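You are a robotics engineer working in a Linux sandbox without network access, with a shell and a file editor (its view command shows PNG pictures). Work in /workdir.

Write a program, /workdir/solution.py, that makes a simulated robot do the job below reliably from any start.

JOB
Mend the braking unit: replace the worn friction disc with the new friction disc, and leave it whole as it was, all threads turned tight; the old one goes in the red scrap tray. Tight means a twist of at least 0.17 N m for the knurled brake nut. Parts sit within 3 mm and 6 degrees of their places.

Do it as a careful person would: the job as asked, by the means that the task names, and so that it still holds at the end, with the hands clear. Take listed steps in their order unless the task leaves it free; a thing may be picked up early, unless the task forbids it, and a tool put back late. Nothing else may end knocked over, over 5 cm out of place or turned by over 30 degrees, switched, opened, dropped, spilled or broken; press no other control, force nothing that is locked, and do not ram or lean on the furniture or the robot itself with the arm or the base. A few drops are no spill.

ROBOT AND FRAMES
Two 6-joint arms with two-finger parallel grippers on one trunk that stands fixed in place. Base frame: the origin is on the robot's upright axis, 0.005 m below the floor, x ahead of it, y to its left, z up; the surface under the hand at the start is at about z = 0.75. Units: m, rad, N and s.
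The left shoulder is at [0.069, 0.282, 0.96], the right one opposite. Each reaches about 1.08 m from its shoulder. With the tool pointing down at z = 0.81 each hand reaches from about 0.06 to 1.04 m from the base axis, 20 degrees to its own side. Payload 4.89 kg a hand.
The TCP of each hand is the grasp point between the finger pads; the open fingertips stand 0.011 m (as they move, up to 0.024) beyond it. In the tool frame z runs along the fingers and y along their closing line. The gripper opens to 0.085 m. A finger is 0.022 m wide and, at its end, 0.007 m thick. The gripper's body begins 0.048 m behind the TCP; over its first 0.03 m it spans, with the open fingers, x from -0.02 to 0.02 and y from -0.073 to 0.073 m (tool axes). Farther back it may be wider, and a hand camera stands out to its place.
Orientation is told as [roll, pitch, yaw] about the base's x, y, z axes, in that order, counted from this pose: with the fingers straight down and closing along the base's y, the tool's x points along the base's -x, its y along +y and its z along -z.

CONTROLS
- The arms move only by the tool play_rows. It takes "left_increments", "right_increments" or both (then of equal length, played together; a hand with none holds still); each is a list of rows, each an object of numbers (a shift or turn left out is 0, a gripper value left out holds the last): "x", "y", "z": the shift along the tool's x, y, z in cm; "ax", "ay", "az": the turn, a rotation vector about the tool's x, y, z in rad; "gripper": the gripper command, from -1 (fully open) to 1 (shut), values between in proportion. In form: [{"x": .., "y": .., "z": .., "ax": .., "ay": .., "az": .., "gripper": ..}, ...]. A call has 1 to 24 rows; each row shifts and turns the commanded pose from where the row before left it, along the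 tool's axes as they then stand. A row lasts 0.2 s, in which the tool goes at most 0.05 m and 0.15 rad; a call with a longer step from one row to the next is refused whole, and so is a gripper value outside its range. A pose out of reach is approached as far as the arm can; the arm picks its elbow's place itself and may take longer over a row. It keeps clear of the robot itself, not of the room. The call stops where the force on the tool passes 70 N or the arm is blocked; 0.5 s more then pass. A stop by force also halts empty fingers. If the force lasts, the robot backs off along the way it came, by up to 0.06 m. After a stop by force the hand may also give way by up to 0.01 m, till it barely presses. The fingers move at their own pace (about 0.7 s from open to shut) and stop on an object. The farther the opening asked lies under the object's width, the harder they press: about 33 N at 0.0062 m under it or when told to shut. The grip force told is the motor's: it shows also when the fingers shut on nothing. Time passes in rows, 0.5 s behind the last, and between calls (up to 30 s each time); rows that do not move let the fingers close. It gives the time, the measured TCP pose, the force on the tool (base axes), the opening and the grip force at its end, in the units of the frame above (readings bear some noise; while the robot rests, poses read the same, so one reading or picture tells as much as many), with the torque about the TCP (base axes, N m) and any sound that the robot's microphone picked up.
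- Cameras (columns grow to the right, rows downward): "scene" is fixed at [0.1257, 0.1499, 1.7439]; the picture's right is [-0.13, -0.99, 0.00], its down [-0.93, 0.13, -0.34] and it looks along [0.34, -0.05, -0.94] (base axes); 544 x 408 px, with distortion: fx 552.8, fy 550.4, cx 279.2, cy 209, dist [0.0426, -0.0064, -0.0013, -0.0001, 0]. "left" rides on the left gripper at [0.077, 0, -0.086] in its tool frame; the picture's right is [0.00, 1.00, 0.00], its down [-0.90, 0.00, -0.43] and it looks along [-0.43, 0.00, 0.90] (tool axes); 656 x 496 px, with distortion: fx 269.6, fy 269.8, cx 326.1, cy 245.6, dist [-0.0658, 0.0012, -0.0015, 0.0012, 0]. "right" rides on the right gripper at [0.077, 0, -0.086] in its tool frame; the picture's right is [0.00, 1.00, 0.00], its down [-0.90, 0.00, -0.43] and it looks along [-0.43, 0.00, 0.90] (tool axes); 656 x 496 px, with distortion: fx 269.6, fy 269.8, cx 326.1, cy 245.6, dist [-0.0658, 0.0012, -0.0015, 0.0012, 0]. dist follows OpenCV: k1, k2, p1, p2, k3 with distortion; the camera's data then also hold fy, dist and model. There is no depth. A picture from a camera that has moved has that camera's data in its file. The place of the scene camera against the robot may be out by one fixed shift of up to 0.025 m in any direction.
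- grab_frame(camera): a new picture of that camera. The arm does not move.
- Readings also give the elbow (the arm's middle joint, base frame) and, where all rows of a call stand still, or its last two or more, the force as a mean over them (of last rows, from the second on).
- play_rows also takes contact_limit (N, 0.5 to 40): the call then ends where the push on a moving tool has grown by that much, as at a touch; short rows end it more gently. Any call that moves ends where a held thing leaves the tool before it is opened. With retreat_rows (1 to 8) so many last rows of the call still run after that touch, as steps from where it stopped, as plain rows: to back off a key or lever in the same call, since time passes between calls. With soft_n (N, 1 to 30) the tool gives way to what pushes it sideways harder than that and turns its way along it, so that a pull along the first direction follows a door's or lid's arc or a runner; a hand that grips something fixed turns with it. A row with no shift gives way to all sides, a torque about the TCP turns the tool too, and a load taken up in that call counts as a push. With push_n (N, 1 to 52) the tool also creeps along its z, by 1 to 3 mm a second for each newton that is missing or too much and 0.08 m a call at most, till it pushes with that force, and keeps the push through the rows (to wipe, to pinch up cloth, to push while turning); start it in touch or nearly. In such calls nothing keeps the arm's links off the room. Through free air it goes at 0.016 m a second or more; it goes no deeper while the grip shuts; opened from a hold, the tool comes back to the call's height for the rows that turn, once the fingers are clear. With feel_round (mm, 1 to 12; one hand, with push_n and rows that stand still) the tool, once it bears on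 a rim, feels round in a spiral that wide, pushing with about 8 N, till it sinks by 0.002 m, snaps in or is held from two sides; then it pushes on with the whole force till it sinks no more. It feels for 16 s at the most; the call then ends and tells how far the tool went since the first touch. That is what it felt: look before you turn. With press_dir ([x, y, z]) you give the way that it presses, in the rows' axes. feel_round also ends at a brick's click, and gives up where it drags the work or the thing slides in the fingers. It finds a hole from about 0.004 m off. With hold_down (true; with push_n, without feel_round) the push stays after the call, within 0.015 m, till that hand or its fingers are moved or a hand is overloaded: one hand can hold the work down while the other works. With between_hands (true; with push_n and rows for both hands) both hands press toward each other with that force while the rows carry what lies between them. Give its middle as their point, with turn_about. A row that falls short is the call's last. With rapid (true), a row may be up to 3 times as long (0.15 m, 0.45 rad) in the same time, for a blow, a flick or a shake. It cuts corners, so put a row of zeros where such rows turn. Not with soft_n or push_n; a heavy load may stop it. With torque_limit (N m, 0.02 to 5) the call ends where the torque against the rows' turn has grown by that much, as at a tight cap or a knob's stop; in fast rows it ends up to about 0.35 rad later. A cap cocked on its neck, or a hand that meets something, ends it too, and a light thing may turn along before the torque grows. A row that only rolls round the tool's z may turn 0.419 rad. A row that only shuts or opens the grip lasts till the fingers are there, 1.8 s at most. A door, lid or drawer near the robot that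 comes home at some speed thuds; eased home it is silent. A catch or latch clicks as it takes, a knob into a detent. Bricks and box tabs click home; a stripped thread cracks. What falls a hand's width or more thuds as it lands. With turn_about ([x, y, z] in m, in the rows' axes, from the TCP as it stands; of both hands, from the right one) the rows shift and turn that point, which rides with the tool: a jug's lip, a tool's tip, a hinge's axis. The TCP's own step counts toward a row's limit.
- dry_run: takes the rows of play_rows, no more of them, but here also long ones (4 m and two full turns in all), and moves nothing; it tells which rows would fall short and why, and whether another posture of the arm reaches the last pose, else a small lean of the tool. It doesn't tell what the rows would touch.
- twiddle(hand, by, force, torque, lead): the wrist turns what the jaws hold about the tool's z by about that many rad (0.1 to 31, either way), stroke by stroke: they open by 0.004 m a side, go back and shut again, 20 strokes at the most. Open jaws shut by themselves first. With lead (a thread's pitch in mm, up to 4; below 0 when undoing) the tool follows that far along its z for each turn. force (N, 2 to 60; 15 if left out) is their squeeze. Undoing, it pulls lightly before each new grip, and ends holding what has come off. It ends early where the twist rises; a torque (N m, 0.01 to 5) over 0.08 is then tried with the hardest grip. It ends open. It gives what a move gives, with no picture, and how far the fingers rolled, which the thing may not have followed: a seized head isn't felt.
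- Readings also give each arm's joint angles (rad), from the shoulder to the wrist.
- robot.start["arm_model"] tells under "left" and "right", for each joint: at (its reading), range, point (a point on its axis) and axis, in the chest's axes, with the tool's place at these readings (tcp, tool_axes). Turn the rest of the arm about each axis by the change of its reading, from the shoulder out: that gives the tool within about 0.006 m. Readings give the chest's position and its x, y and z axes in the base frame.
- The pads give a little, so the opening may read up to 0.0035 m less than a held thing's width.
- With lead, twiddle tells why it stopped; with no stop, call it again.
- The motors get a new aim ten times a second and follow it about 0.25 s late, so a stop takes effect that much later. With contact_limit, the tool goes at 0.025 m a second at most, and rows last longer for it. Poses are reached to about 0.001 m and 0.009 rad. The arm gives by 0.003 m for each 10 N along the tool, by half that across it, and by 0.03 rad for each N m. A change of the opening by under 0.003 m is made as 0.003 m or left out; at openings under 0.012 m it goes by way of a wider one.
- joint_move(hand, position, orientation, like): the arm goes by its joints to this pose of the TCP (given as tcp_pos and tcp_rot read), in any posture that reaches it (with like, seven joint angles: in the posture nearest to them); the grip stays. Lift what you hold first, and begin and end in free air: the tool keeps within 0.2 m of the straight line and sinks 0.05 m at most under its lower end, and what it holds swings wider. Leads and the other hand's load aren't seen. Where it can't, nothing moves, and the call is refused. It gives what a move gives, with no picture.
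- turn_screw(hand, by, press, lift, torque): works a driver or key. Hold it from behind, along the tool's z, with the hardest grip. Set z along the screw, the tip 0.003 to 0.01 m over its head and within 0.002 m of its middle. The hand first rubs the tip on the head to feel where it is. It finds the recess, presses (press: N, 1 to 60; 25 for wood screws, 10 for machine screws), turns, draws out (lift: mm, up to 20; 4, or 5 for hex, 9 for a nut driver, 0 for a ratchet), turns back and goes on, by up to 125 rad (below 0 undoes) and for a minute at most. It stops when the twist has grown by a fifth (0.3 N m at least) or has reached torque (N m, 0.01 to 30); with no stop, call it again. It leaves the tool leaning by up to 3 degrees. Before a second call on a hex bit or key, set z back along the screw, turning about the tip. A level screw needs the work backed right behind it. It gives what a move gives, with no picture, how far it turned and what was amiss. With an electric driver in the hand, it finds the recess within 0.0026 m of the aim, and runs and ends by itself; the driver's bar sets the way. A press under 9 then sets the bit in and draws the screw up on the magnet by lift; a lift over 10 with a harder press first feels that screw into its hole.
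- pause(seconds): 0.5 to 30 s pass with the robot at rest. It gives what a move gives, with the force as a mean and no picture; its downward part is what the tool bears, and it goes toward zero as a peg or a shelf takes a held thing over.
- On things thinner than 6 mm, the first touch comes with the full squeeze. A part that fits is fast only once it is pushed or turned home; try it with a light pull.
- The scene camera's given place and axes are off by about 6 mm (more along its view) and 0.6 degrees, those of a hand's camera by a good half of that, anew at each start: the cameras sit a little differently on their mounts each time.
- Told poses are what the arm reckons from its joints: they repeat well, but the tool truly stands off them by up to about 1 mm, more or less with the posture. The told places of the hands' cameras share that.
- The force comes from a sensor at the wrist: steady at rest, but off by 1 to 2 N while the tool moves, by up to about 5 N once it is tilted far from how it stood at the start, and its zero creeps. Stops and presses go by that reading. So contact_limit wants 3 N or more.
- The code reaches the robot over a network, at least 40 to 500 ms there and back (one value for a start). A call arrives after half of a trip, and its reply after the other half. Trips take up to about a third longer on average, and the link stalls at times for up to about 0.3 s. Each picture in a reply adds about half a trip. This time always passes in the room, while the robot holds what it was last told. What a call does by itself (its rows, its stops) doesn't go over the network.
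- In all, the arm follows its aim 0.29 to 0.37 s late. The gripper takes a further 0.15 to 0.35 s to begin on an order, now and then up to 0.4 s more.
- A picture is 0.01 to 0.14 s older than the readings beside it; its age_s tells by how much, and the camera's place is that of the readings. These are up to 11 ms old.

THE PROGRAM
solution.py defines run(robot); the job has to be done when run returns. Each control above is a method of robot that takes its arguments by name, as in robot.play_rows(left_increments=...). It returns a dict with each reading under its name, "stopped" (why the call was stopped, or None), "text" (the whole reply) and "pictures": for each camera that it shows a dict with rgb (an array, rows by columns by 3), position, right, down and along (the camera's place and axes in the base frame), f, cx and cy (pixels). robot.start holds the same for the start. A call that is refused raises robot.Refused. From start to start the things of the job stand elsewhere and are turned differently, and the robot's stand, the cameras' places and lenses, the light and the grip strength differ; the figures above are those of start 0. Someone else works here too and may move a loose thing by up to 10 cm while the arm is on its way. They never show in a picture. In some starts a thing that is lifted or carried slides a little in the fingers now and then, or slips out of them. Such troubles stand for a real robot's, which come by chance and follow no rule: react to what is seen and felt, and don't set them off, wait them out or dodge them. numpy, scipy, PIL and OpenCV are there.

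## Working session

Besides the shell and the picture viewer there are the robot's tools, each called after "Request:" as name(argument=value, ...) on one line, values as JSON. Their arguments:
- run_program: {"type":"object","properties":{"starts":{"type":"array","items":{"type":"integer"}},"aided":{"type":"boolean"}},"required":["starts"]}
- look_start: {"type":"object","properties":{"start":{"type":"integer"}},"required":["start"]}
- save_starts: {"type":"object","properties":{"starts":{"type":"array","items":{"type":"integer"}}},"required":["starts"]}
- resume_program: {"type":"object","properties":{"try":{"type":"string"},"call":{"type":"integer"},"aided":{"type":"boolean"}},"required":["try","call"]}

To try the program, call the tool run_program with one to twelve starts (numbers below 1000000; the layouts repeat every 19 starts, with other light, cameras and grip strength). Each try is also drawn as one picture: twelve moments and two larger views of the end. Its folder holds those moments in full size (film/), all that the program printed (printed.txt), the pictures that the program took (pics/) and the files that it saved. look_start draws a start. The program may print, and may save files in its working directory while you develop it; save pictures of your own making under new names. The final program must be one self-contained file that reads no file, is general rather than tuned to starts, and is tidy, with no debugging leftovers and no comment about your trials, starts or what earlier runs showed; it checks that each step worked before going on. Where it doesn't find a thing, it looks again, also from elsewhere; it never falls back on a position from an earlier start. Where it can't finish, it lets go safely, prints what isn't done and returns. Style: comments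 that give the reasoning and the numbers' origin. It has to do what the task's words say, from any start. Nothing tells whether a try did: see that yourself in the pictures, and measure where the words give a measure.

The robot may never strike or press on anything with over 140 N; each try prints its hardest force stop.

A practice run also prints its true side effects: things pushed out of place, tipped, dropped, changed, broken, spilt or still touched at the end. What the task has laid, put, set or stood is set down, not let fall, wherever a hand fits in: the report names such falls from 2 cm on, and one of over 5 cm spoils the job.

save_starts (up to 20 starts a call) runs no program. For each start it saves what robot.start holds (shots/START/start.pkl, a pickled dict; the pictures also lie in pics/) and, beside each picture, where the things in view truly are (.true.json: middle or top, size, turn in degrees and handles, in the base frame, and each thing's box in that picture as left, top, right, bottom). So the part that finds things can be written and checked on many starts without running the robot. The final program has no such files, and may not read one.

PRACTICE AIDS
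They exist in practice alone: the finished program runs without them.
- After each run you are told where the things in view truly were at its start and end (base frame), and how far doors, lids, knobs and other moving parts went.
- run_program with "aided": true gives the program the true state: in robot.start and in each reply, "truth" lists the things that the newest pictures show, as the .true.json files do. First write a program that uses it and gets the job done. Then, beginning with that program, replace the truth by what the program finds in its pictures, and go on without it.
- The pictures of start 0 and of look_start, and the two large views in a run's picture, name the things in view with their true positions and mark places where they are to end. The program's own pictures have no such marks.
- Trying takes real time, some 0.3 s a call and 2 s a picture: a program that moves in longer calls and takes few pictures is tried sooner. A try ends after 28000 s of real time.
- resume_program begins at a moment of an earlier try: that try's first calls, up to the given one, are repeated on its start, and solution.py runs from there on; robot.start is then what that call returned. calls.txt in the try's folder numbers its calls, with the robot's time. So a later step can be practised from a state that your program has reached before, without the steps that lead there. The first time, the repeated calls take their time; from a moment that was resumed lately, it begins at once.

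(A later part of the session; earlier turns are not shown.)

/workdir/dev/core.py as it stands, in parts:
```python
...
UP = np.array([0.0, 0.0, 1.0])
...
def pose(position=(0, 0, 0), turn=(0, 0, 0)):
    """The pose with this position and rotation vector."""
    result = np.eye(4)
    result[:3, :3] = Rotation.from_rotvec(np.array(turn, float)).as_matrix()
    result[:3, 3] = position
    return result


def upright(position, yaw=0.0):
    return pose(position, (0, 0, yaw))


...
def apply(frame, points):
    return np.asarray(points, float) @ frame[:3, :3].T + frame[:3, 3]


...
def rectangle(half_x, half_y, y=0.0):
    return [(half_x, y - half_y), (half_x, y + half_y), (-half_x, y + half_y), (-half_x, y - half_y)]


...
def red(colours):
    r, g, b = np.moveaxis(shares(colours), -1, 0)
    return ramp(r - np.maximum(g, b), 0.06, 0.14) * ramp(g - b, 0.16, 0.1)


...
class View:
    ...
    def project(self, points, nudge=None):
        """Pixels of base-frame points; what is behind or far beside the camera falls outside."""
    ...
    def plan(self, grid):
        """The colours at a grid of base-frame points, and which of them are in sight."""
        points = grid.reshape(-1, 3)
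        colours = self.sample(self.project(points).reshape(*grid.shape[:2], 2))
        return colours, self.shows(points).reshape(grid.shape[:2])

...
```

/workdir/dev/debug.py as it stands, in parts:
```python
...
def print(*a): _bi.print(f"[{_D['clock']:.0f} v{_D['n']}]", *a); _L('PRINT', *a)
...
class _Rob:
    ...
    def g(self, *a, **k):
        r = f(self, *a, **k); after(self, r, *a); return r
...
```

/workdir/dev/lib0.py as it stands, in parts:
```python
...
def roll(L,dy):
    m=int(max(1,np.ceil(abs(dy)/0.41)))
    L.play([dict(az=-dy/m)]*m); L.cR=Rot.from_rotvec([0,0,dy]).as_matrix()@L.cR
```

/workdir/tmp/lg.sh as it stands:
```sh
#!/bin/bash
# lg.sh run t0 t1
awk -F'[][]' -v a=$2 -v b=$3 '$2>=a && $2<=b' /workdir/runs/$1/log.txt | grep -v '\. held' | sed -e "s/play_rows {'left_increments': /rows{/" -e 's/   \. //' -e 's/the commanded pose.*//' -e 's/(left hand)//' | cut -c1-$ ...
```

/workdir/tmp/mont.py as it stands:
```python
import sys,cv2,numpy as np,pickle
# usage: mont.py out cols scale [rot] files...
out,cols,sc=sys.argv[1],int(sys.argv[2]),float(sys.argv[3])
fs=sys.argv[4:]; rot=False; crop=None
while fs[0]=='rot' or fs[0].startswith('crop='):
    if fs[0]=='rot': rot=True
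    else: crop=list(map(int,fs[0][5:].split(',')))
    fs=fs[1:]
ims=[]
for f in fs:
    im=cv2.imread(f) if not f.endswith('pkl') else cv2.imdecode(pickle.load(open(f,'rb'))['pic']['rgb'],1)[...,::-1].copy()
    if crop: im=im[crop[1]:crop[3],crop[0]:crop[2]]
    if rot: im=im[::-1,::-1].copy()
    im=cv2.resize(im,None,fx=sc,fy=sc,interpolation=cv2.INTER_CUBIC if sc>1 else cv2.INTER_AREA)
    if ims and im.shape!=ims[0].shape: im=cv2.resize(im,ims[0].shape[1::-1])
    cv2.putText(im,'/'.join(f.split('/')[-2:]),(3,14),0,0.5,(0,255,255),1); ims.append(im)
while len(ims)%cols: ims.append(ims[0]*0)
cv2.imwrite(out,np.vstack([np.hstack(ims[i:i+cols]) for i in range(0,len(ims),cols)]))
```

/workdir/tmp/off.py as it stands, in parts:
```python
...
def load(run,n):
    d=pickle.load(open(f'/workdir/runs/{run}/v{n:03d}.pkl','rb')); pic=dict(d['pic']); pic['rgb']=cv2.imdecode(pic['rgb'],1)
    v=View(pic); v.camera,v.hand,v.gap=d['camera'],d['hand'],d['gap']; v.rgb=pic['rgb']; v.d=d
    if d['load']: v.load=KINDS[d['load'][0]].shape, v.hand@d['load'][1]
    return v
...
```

```bash
cd /workdir; ls shots | head -30; ls shots/0 shots/0/pics; cat > tmp/t25.py <<'E'
import json,glob,numpy as np
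for s in range(19):
    th={}
    for f in glob.glob(f'/workdir/shots/{s}/pics/*.true.json'):
        d=json.load(open(f)); d=d if isinstance(d,list) else d.get('things',d)
        for t in d:
            if 'centre' in t: th[(t['name'],tuple(t['centre']))]=t
    u=[t for t in th.values() if t['name']=='braking unit']
    if not u: print(s,'no unit'); continue
    u=u[0]; l=[t for t in th.values() if 'leaflet' in t['name']]
    a=np.radians(l[0]['yaw']+90) if l else 0
    R=np.array([[np.cos(a),np.sin(a)],[-np.sin(a),np.cos(a)]])
    print(s,'unit',u['centre'][:2],u['yaw'],'|',' ; '.join(f"{t['name'][:14]} {np.round(R@(np.array(t['centre'][:2])-u['centre'][:2]),2)} y{t.get('yaw')} h{t['size'][2]}" for t in th.values() if not any(n in t['name'] for n in ('nut','plate','worn','cover','braking'))))
E
python3 tmp/t25.py
```

```text
0
1
10
11
12
13
14
15
16
17
18
19
2
20
21
22
23
24
25
26
27
28
29
3
30
31
32
33
34
35
shots/0:
pics
start.pkl

shots/0/pics:
000_left.json
000_left.png
000_left.true.json
000_right.json
000_right.png
000_right.true.json
000_scene.json
000_scene.png
000_scene.true.json
0 unit [0.454, 0.14] -55.0 | new friction d [0.01 0.31] y122.0 h0.02 ; brake leaflet [ 0.27 -0.04] y-82.0 h0.265 ; spares board [0.07 0.31] y-78.0 h0.008 ; red scrap tray [ 0.09 -0.3 ] y-82.0 h0.025
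1 unit [0.401, 0.357] -40.0 | new friction d [0.06 0.2 ] y0.0 h0.02 ; spares board [0.09 0.2 ] y-85.0 h0.008 ; red scrap tray [ 0.12 -0.41] y-60.0 h0.025 ; brake leaflet [ 0.3  -0.03] y-84.0 h0.265
2 unit [0.666, 0.091] -99.0 | new friction d [0.2  0.24] y60.0 h0.02 ; red scrap tray [-0.06 -0.23] y-113.0 h0.025
3 unit [0.732, 0.141] -111.0 | new friction d [0.1  0.17] y-147.0 h0.02 ; red scrap tray [-0.12 -0.33] y-124.0 h0.025
4 unit [0.441, 0.107] -166.0 | new friction d [0.14 0.26] y80.0 h0.02 ; red scrap tray [ 0.09 -0.31] y-91.0 h0.025 ; brake leaflet [ 0.27 -0.1 ] y-88.0 h0.265 ; spares board [0.07 0.23] y-91.0 h0.008
5 unit [0.47, 0.04] -88.0 | new friction d [0.07 0.26] y131.0 h0.02 ; red scrap tray [ 0.12 -0.32] y-99.0 h0.025 ; brake leaflet [ 0.3  -0.11] y-100.0 h0.265 ; spares board [0.08 0.3 ] y-119.0 h0.008
6 unit [0.735, 0.148] -158.0 | new friction d [-0.13  0.21] y-155.0 h0.02 ; red scrap tray [ 0.08 -0.33] y-120.0 h0.025 ; spares board [0.   0.19] y-106.0 h0.008 ; brake leaflet [ 0.27 -0.19] y-121.0 h0.265
7 unit [0.47, 0.11] -124.0 | new friction d [0.03 0.3 ] y25.0 h0.02 ; brake leaflet [0.25 0.08] y-96.0 h0.265 ; red scrap tray [ 0.09 -0.25] y-89.0 h0.025 ; spares board [0.01 0.36] y-76.0 h0.008
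8 unit [0.898, 0.172] 165.0 | new friction d [0.21 0.06] y-2.0 h0.02 ; red scrap tray [-0.16 -0.36] y-140.0 h0.025
9 unit [0.719, 0.079] -129.0 | new friction d [0.03 0.41] y56.0 h0.02 ; spares board [0.05 0.38] y-112.0 h0.008
10 unit [0.399, 0.305] -102.0 | new friction d [0.11 0.19] y-22.0 h0.02 ; spares board [0.12 0.17] y-103.0 h0.008 ; red scrap tray [ 0.18 -0.41] y-91.0 h0.025 ; brake leaflet [ 0.36 -0.21] y-92.0 h0.265
11 unit [0.673, 0.13] -139.0 | new friction d [0.12 0.28] y-119.0 h0.02 ; spares board [0.12 0.31] y-100.0 h0.008 ; red scrap tray [ 0.12 -0.3 ] y-74.0 h0.025
12 unit [0.833, 0.14] -47.0 | new friction d [0.1  0.34] y65.0 h0.02
13 unit [0.671, 0.086] -136.0 | new friction d [0.3  0.28] y-77.0 h0.02 ; red scrap tray [-0.04 -0.22] y-135.0 h0.025
14 unit [0.633, 0.184] -135.0 | new friction d [0.01 0.17] y126.0 h0.02 ; spares board [0.01 0.21] y-75.0 h0.008 ; red scrap tray [ 0.06 -0.41] y-108.0 h0.025 ; brake leaflet [ 0.25 -0.09] y-86.0 h0.265
15 unit [0.643, 0.119] -126.0 | new friction d [0.2  0.22] y127.0 h0.02 ; red scrap tray [ 0.03 -0.28] y-109.0 h0.025
16 unit [0.493, 0.166] -99.0 | new friction d [0.23 0.27] y-92.0 h0.02 ; red scrap tray [ 0.13 -0.34] y-106.0 h0.025 ; spares board [0.17 0.27] y-101.0 h0.008 ; brake leaflet [ 0.35 -0.01] y-96.0 h0.265
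17 unit [0.374, 0.056] -75.0 | new friction d [0.03 0.34] y-175.0 h0.02 ; brake leaflet [0.31 0.14] y-96.0 h0.265 ; red scrap tray [ 0.19 -0.24] y-93.0 h0.025 ; spares board [0.08 0.34] y-107.0 h0.008
18 unit [0.885, 0.162] -120.0 | new friction d [0.03 0.2 ] y124.0 h0.02 ; red scrap tray [ 0.12 -0.43] y-145.0 h0.025 ; brake leaflet [ 0.3  -0.16] y-142.0 h0.265
```

```bash
cd /workdir; cat > tmp/t26.py <<'E'
import sys,pickle,glob,numpy as np,os
for run in sorted(glob.glob('/workdir/runs/*')):
    fs=sorted(glob.glob(run+'/v*.pkl'))
    if not fs: continue
    first={};last={};when={}
    for f in fs:
        try: d=pickle.load(open(f,'rb'))
        except Exception: continue
        if not isinstance(d,dict): continue
        for t in d.get('truth') or []:
            if 'centre' in t and t['name'] in('brake leaflet','red scrap tray','spares board','braking unit'):
                first.setdefault(t['name'],t); last[t['name']]=t
                if np.linalg.norm(np.array(t['centre'])-first[t['name']]['centre'])>0.004: when.setdefault(t['name'],f[-8:-4])
    if when: print(os.path.basename(run),len(fs),[(n,when[n],round(float(np.linalg.norm(np.array(last[n]['centre'])-first[n]['centre'])),3),last[n]['yaw']-first[n]['yaw']) for n in when])
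E
python3 tmp/t26.py; ls runs | wc -l; ls runs/017_start100 runs/017_start100/film | grep -v pkl
```

```text
015_start41 158 [('red scrap tray', 'v072', 0.007, 2.0)]
019_start58 109 [('spares board', 'v072', 0.007, -1.0)]
019_start59 173 [('red scrap tray', 'v033', 0.052, 20.0)]
019_start61 137 [('brake leaflet', 'v045', 0.238, 5.0), ('red scrap tray', 'v045', 0.303, 55.0)]
019_start71 250 [('brake leaflet', 'v062', 0.16, 6.0)]
102
runs/017_start100:
calls.txt
film
film.png
log.txt
pics
printed.txt
solution.py

runs/017_start100/film:
00_0s.png
01_34s.png
02_89s.png
03_129s.png
04_186s.png
05_299s.png
06_416s.png
07_639s.png
08_761s.png
09_892s.png
10_1101s.png
11_1235s.png
```

```bash
cd /workdir; fs=""; for r in 100 101 102 103 104 105 106 107 108 109 113 115; do fs="$fs runs/017_start$r/film/00_* runs/017_start$r/film/11_*"; done; python3 -c "
import cv2,glob;print(cv2.imread(glob.glob('runs/017_start100/film/00_*')[0]).shape)"; python3 tmp/mont.py tmp/m.png 6 0.5 $fs
```

```text
(400, 640, 3)
```

View /workdir/tmp/m.png

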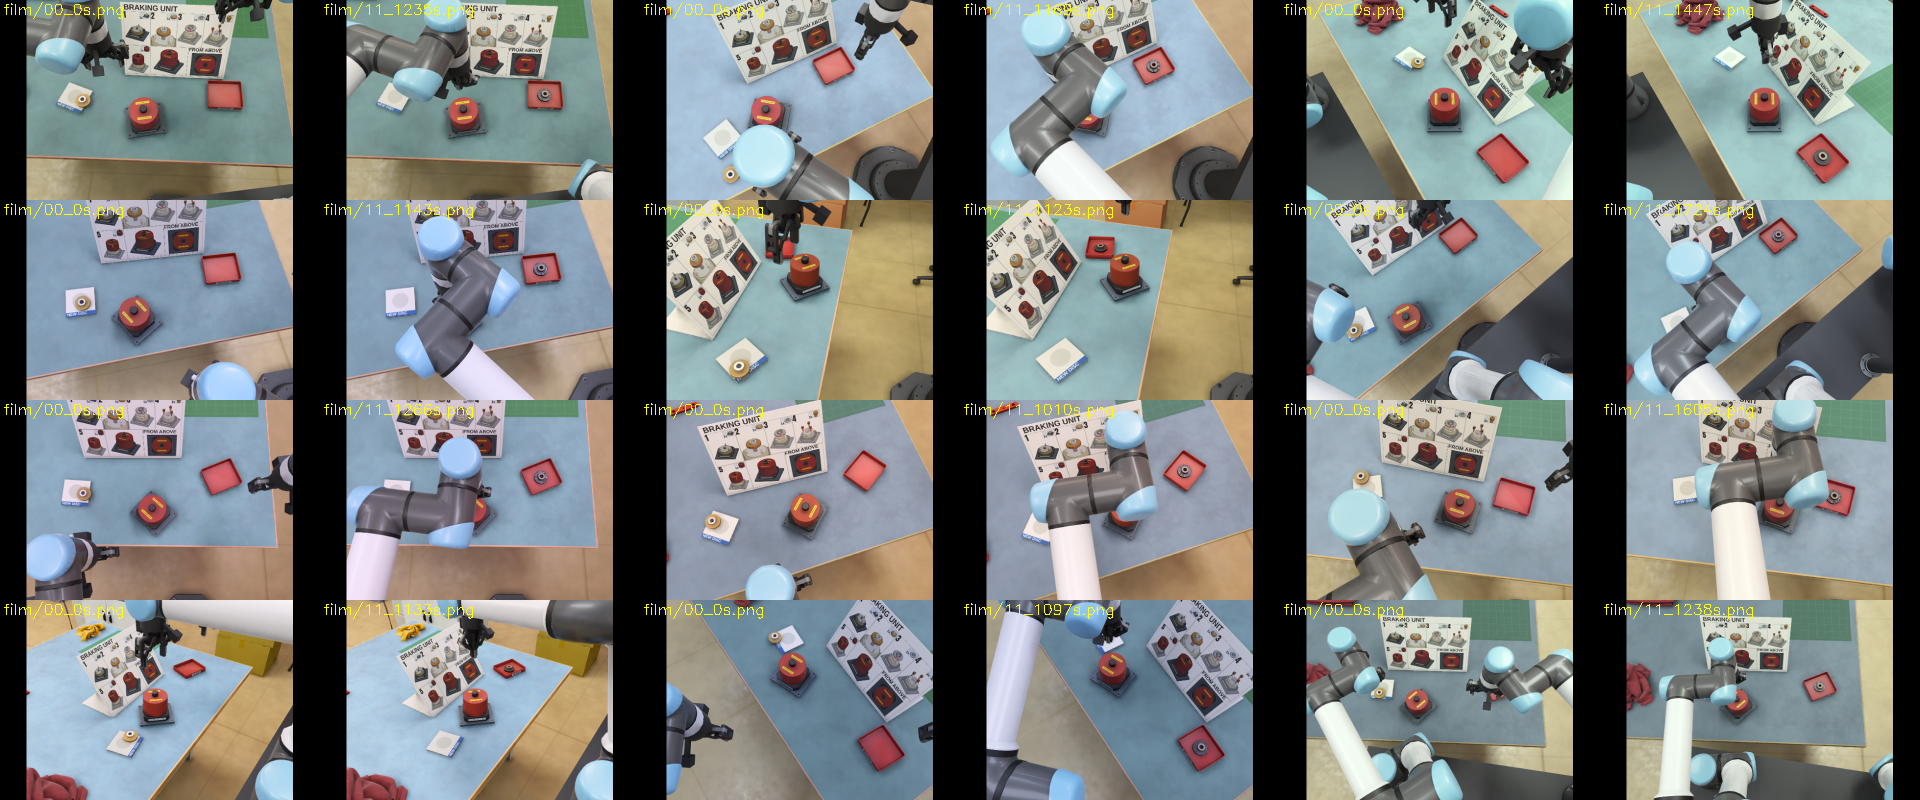

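```bash
cd /workdir; cat > tmp/t27.py <<'E'
from off import *
def true_leaflet(run):
    for n in range(1,15):
        for t in load(run,n).d['truth'] or []:
            if t['name']=='brake leaflet': return upright(np.array(t['centre'])-0.1325*UP,np.radians(t['yaw']))
if __name__=='__main__':
  ims=[]
  for run in ('019_start61','019_start65','019_start58'):
    L=true_leaflet(run)
    for n in (1,2,6):
        v=load(run,n); im=v.rgb[...,::-1].copy()
        c=np.array([(-.21,-.0965,0),(.21,-.0965,0),(.21,.0965,.265),(-.21,.0965,.265)])
        for a,b in zip(c,np.roll(c,-1,0)):
            for p in v.project(apply(L,np.linspace(a,b,30))): cv2.circle(im,tuple(np.round(p).astype(int).tolist()),1,(0,255,0),-1)
        ims.append(im)
  cv2.imwrite('/workdir/tmp/m.png',np.vstack([np.hstack(ims[i:i+3]) for i in range(0,9,3)]))
E
cd tmp; python3 t27.py
```

```text
(no output)
```

View /workdir/tmp/m.png

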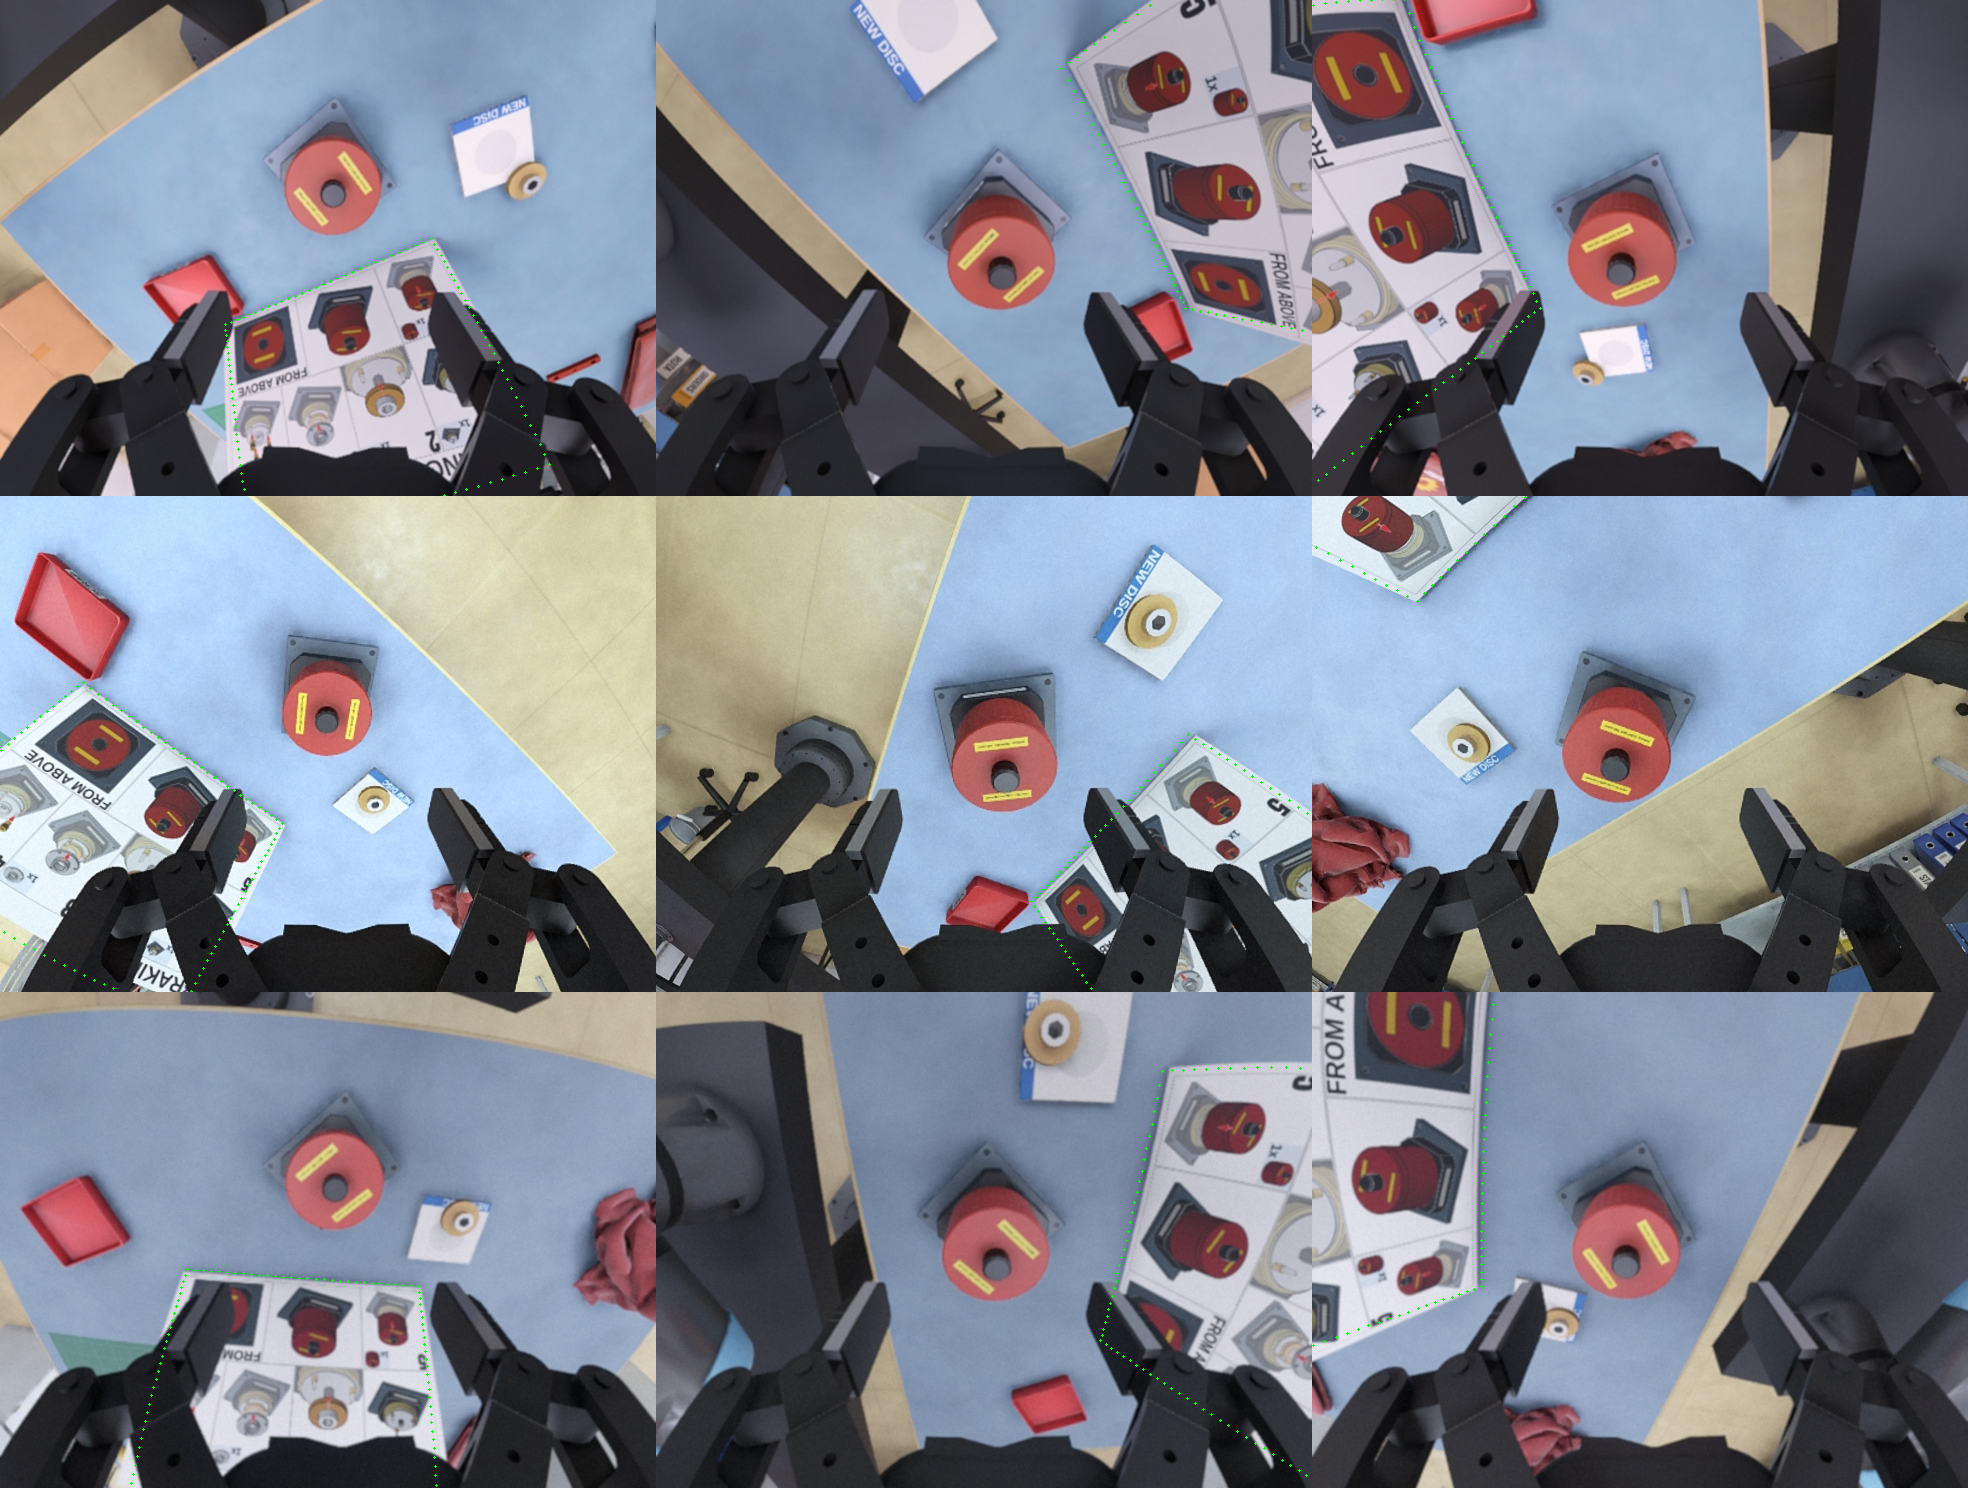

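```bash
cd /workdir; cat > tmp/t28.py <<'E'
from off import *
from t27 import true_leaflet
ims=[]
for run,n in (('019_start61',1),('019_start61',2),('019_start65',1),('019_start58',2)):
    L=true_leaflet(run); v=load(run,n)
    F=L@pose((0,-.0965,0.002),(0.96,0,0))
    x,y=np.meshgrid(np.arange(-.25,.25,.001),np.arange(.36,-.04,-.001)); g=np.dstack([x,y,0*x])
    c,s=v.plan(apply(F,g.reshape(-1,3)).reshape(g.shape)); im=np.uint8(c[...,::-1]).copy()
    cv2.rectangle(im,(40,360-322),(460,360),(0,255,0),1)
    m=np.uint8(red(c)*s>0.5); k,l,st,ce=cv2.connectedComponentsWithStats(m)
    print([(round(ce[i][0]-250),round(360-ce[i][1]),st[i][2:].tolist()) for i in range(1,k) if st[i][4]>500])
    ims.append(im)
cv2.imwrite('/workdir/tmp/m.png',np.vstack([np.hstack(ims[i:i+2]) for i in (0,2)]))
E
cd tmp; python3 t28.py
```

```text
[(-23, 85, [69, 79, 4347]), (-150, 73, [46, 53, 1667]), (131, 60, [86, 80, 4452]), (180, -26, [34, 29, 886])]
[(-18, 90, [71, 78, 4200]), (135, 69, [87, 81, 4679]), (-149, 80, [48, 52, 1942]), (214, -27, [74, 27, 1763])]
[(-15, 75, [47, 72, 1937]), (122, 62, [85, 83, 4607]), (-168, 68, [30, 47, 966]), (227, -24, [48, 32, 1460])]
[(-23, 91, [67, 78, 3986]), (-153, 80, [46, 52, 1811]), (96, 69, [17, 55, 689])]
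```

View /workdir/tmp/m.png

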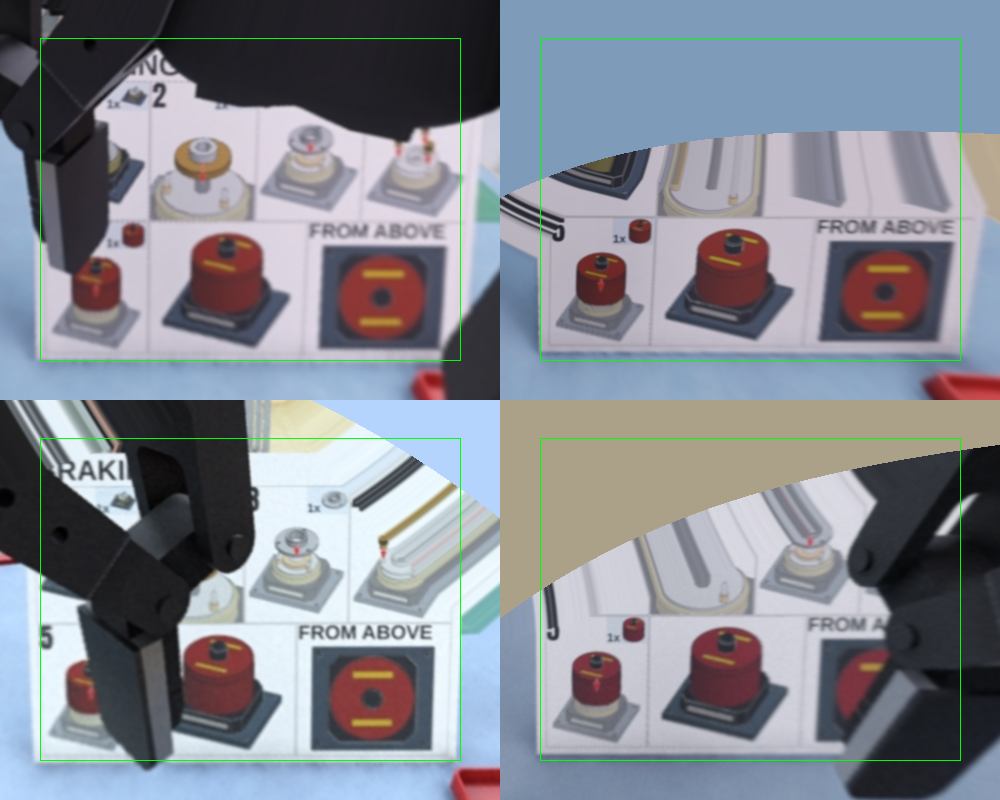

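```bash
cd /workdir; cat runs/019_start65/printed.txt | cut -c1-150; cat runs/019_start58/printed.txt | cut -c1-150; grep -n 'placing\|view v05\|view v06[0-5]' runs/019_start65/log.txt | cut -c1-200 | head -40
```

```text
[221 v24] HARNESS drop ('nut 1', False) hand from unit [-0.178 -0.17   0.155]
[221 v24] undo nut 1: nut 1 has slipped out of the fingers
[563 v49] HARNESS drop ('nut 3', False) hand from unit [-0.104 -0.035  0.155]
[563 v49] undo nut 3: nut 3 has slipped out of the fingers
[642 v58] take the pressure plate off: there is no room to set the pressure plate down
[658 v62] take the pressure plate off: there is no room to set the pressure plate down
[666 v63] HARNESS drop ('the pressure plate', False) hand from unit [-0.106 -0.101  0.32 ]
[666 v63] take the pressure plate off: the pressure plate has slipped out of the fingers
[794 v75] take the pressure plate off: there is no room to set the pressure plate down
[815 v79] take the pressure plate off: there is no room to set the pressure plate down
[829 v83] take the pressure plate off: there is no room to set the pressure plate down
[842 v87] take the pressure plate off: there is no room to set the pressure plate down
[856 v91] take the pressure plate off: there is no room to set the pressure plate down
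[856 v91] Not done: take the pressure plate off; put the worn disc in the scrap tray; fit the new disc; fit the pressure plate; fit and tighten nut 1;
[870 v95] let go: there is no room to set the pressure plate down
[883 v99] let go: there is no room to set the pressure plate down
[897 v103] let go: there is no room to set the pressure plate down
[910 v107] let go: there is no room to set the pressure plate down
[924 v111] let go: there is no room to set the pressure plate down
[937 v115] let go: there is no room to set the pressure plate down
[950 v119] let go: there is no room to set the pressure plate down
[964 v123] let go: there is no room to set the pressure plate down
[212 v23] HARNESS drop ('nut 1', False) hand from unit [0.023 0.029 0.156]
[212 v23] undo nut 1: nut 1 has slipped out of the fingers
[347 v28] HARNESS drop ('nut 2', False) hand from unit [-0.055 -0.088  0.155]
[347 v28] undo nut 2: nut 2 has slipped out of the fingers
[537 v36] HARNESS drop ('the pressure plate', False) hand from unit [-0.05   0.133  0.153]
[537 v36] take the pressure plate off: the pressure plate has slipped out of the fingers
[698 v50] HARNESS drop ('the worn disc', False) hand from unit [ 0.049 -0.118  0.156]
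[698 v50] put the worn disc in the scrap tray: the worn disc has slipped out of the fingers
[880 v71] HARNESS drop ('the new disc', True) hand from unit [0.    0.01  0.156]
[880 v71] fit the new disc: the new disc has slipped out of the fingers
[941 v79] fit the new disc: the fingers met something beside the new disc
[974 v84] fit the new disc: the fingers met something beside the new disc
[1010 v89] fit the new disc: the fingers met something beside the new disc
[1044 v94] fit the new disc: the fingers met something beside the new disc
[1076 v99] fit the new disc: the fingers met something beside the new disc
[1112 v104] fit the new disc: the fingers met something beside the new disc
[1147 v109] fit the new disc: the fingers met something beside the new disc
[1147 v109] Not done: fit the new disc; fit the pressure plate; fit and tighten nut 1; fit and tighten nut 2; fit and tighten nut 3; fit the cover; pr
73:[115] placing the cover 15 hand [0.7364 0.0223 0.8422] y-20.6 t0.0 part [0.7363 0.0223 0.7464] y-20.6 t0.0
82:[121] placing the cover 15 hand [0.7361 0.0223 0.8433] y-20.6 t0.2 part [0.7363 0.0223 0.7464] y-26.7 t0.0
131:[216] placing nut 1 16 hand [ 0.6204 -0.0778  0.7804] y-31.3 t0.0 part [ 0.6204 -0.0778  0.7469] y-31.3 t0.0
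196:[360] placing nut 1 17 hand [ 0.6241 -0.0735  0.7804] y-30.9 t0.0 part [ 0.6244 -0.0737  0.7469] y74.1 t0.0
246:[460] placing nut 2 11 hand [ 0.5843 -0.1218  0.7803] y-35.7 t0.0 part [ 0.5843 -0.1218  0.7469] y-35.7 t0.0
294:[560] placing nut 3 5 hand [ 0.6004 -0.0137  0.7804] y-27.6 t0.0 part [ 0.6004 -0.0137  0.7469] y-27.6 t0.0
305:[570]   view v050 ['remove_nut', 'look_for_room']
307:[573]   view v051 ['remove_nut', 'look_for_room']
311:[579]   view v052 ['remove_nut', 'locate_unit']
327:[598] placing nut 3 5 hand [ 0.6001 -0.0142  0.7797] y-27.6 t0.0 part [ 0.6001 -0.0142  0.7469] y-27.6 t0.0
332:[604]   view v053 ['park', 'set_down']
341:[616]   view v054 ['remove', 'look_for_room']
343:[619]   view v055 ['remove', 'look_for_room']
345:[622]   view v056 ['remove', 'look_for_room']
347:[624]   view v057 ['remove', 'look_for_room']
351:[631]   view v058 ['take_off', 'locate_unit']
369:[648]   view v059 ['park', 'look_for_room']
372:[651]   view v060 ['park', 'look_for_room']
375:[655]   view v061 ['park', 'look_for_room']
378:[658]   view v062 ['park', 'look_for_room']
382:[662]   view v063 ['park', 'look_for_room']
393:[672]   view v064 ['remove', 'look_for_room']
397:[677]   view v065 ['remove', 'look_for_room']
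```

```bash
cd /workdir; python3 tmp/mont.py tmp/m.png 3 0.9 runs/019_start65/v0{54,55,57}.pkl runs/019_start58/v0{77,79,84}.pkl; tmp/lg.sh 019_start58 905 1080 200 | grep 'grasp\|inspect the\|limit.: 8'; cat tmp/t7.py
```

```text
[931] inspect the new disc True [0.4395 0.496  0.754 ] y-99.0 t0.0 [0.62, 0.63, 0.67] ERR [0.5 0.  1. ] yaw -2.0 truetilt 180
[931] grasp the new disc [0.     0.     0.0344] y135.0 t0.0 0.028 hand [0.4395 0.496  0.7883] y36.0 t0.0 room 0.013
[941] rows{5, 'contact_limit': 8} [0.44, 0.496, 0.7955] [0.002, 0.002, 0.634] F [0.1, 0.6, -0.1] Tz 0.01 gap 0.042 0.5 q6 0.084 ["stopped in row 4 : the force on the tool changed by as much as was ask
[965] inspect the new disc True [0.4398 0.4961 0.7542] y-99.9 t0.0 [0.63, 0.62, 0.66] ERR [0.8 0.1 1.2] yaw -2.9 truetilt 180
[965] grasp the new disc [0.     0.     0.0344] y90.0 t0.0 0.028 hand [0.4398 0.4961 0.7885] y-9.9 t0.0 room 0.0132
[974] rows{5, 'contact_limit': 8} [0.44, 0.4965, 0.7955] [0.002, 0.0, -0.175] F [1.0, 0.3, -0.4] Tz 0.0 gap 0.0424 0.1 q6 -0.726 ["stopped in row 4 : the force on the tool changed by as much as was as
[998] inspect the new disc True [0.4398 0.496  0.7538] y-97.3 t0.0 [0.64, 0.61, 0.68] ERR [ 0.8 -0.   0.8] yaw -0.3 truetilt 180
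[998] grasp the new disc [0.     0.     0.0344] y180.0 t0.0 0.028 hand [0.4398 0.496  0.7882] y82.7 t0.0 room 0.0129
[1010] rows{5, 'contact_limit': 8} [0.4397, 0.4957, 0.7954] [0.0, 0.002, 1.44] F [0.1, 1.2, 0.6] Tz 0.0 gap 0.0424 0.6 q6 0.888 ["stopped in row 4 : the force on the tool changed by as much as was ask
[1034] inspect the new disc True [0.4398 0.4962 0.7543] y-98.3 t0.0 [0.66, 0.61, 0.63] ERR [0.8 0.2 1.3] yaw -1.3 truetilt 180
[1034] grasp the new disc [0.     0.     0.0344] y135.0 t0.0 0.028 hand [0.4398 0.4962 0.7886] y36.7 t0.0 room 0.0133
[1044] rows{5, 'contact_limit': 8} [0.4406, 0.4963, 0.7953] [0.0, 0.0, 0.64] F [0.1, 0.6, -0.4] Tz 0.02 gap 0.0424 0.2 q6 0.091 ["stopped in row 4 : the force on the tool changed by as much as was ask
[1068] inspect the new disc True [0.44   0.4963 0.7539] y-99.2 t0.0 [0.63, 0.61, 0.65] ERR [1.  0.3 0.9] yaw -2.2 truetilt 180
[1068] grasp the new disc [0.     0.     0.0344] y90.0 t0.0 0.028 hand [0.44   0.4963 0.7883] y-9.2 t0.0 room 0.013
[1076] rows{5, 'contact_limit': 8} [0.4403, 0.4967, 0.7957] [-0.003, 0.0, -0.157] F [-0.1, 1.6, 0.5] Tz 0.01 gap 0.0424 0.3 q6 -0.71 ["stopped in row 4 : the force on the tool changed by as much as wa
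exec(open('/workdir/tmp/off.py').read())
import json,time
def mk(s):
    class R: start=pickle.load(open(f'/workdir/shots/{s}/start.pkl','rb'))
    T={}
    for ss in (s%19+19,s%19,s):
      for f in glob.glob(f'/workdir/shots/{ss}/pics/*.true.json'):
        for t in json.load(open(f))['things']:
            if 'centre' in t: T[t['name']]=t
    j=Job(R); u=T['braking unit']; j.table=u['foot_top_z'][0]; j.unit=upright((*u['centre'][:2],j.table),np.radians(u['yaw']))
    for p in j.fitted: p.frame=j.seat(p)
    return j,T
if __name__=='__main__':
  for s in range(19):
    j,T=mk(s); out=[]
    def P(p,lift,goal=None):
        t=time.time()
        try:
            g,w,_=j.plan_grasp(p,lift,goal); h=p.frame@g
            out.append(f"{p.name[4:9]} lean{np.degrees(tilt_of(g)):.0f} w{w} tip{(apply(g,hand_balls(w)[:140,:3])[:,2].min())*1e3:.1f} q6{j.arm.posture(h).wrist:.1f} room{j.clearance(h,w+OPENING,p)*1e3:.0f} {time.time()-t:.1f}s")
        except Mishap as m: out.append(str(m))
    P(j.cover,0.072); j.cover.frame=None
    for n in j.nuts: n.frame=None
    P(j.plate,0.023); j.plate.frame=None
    if 'red scrap tray' in T:
        goal=np.array([*T['red scrap tray']['centre'][:2],j.table+0.004]); sw=yaw_of(j.arm.facing(goal))-yaw_of(j.arm.facing(j.unit[:3,3]))
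        P(j.worn,0.04,upright(goal,yaw_of(j.unit)+sw))
    j.new.frame=upright((*T['new friction disc']['centre'][:2],j.table+0.008),np.radians(T['new friction disc']['yaw'])); P(j.new,0.012)
    print(s,' | '.join(out))
```

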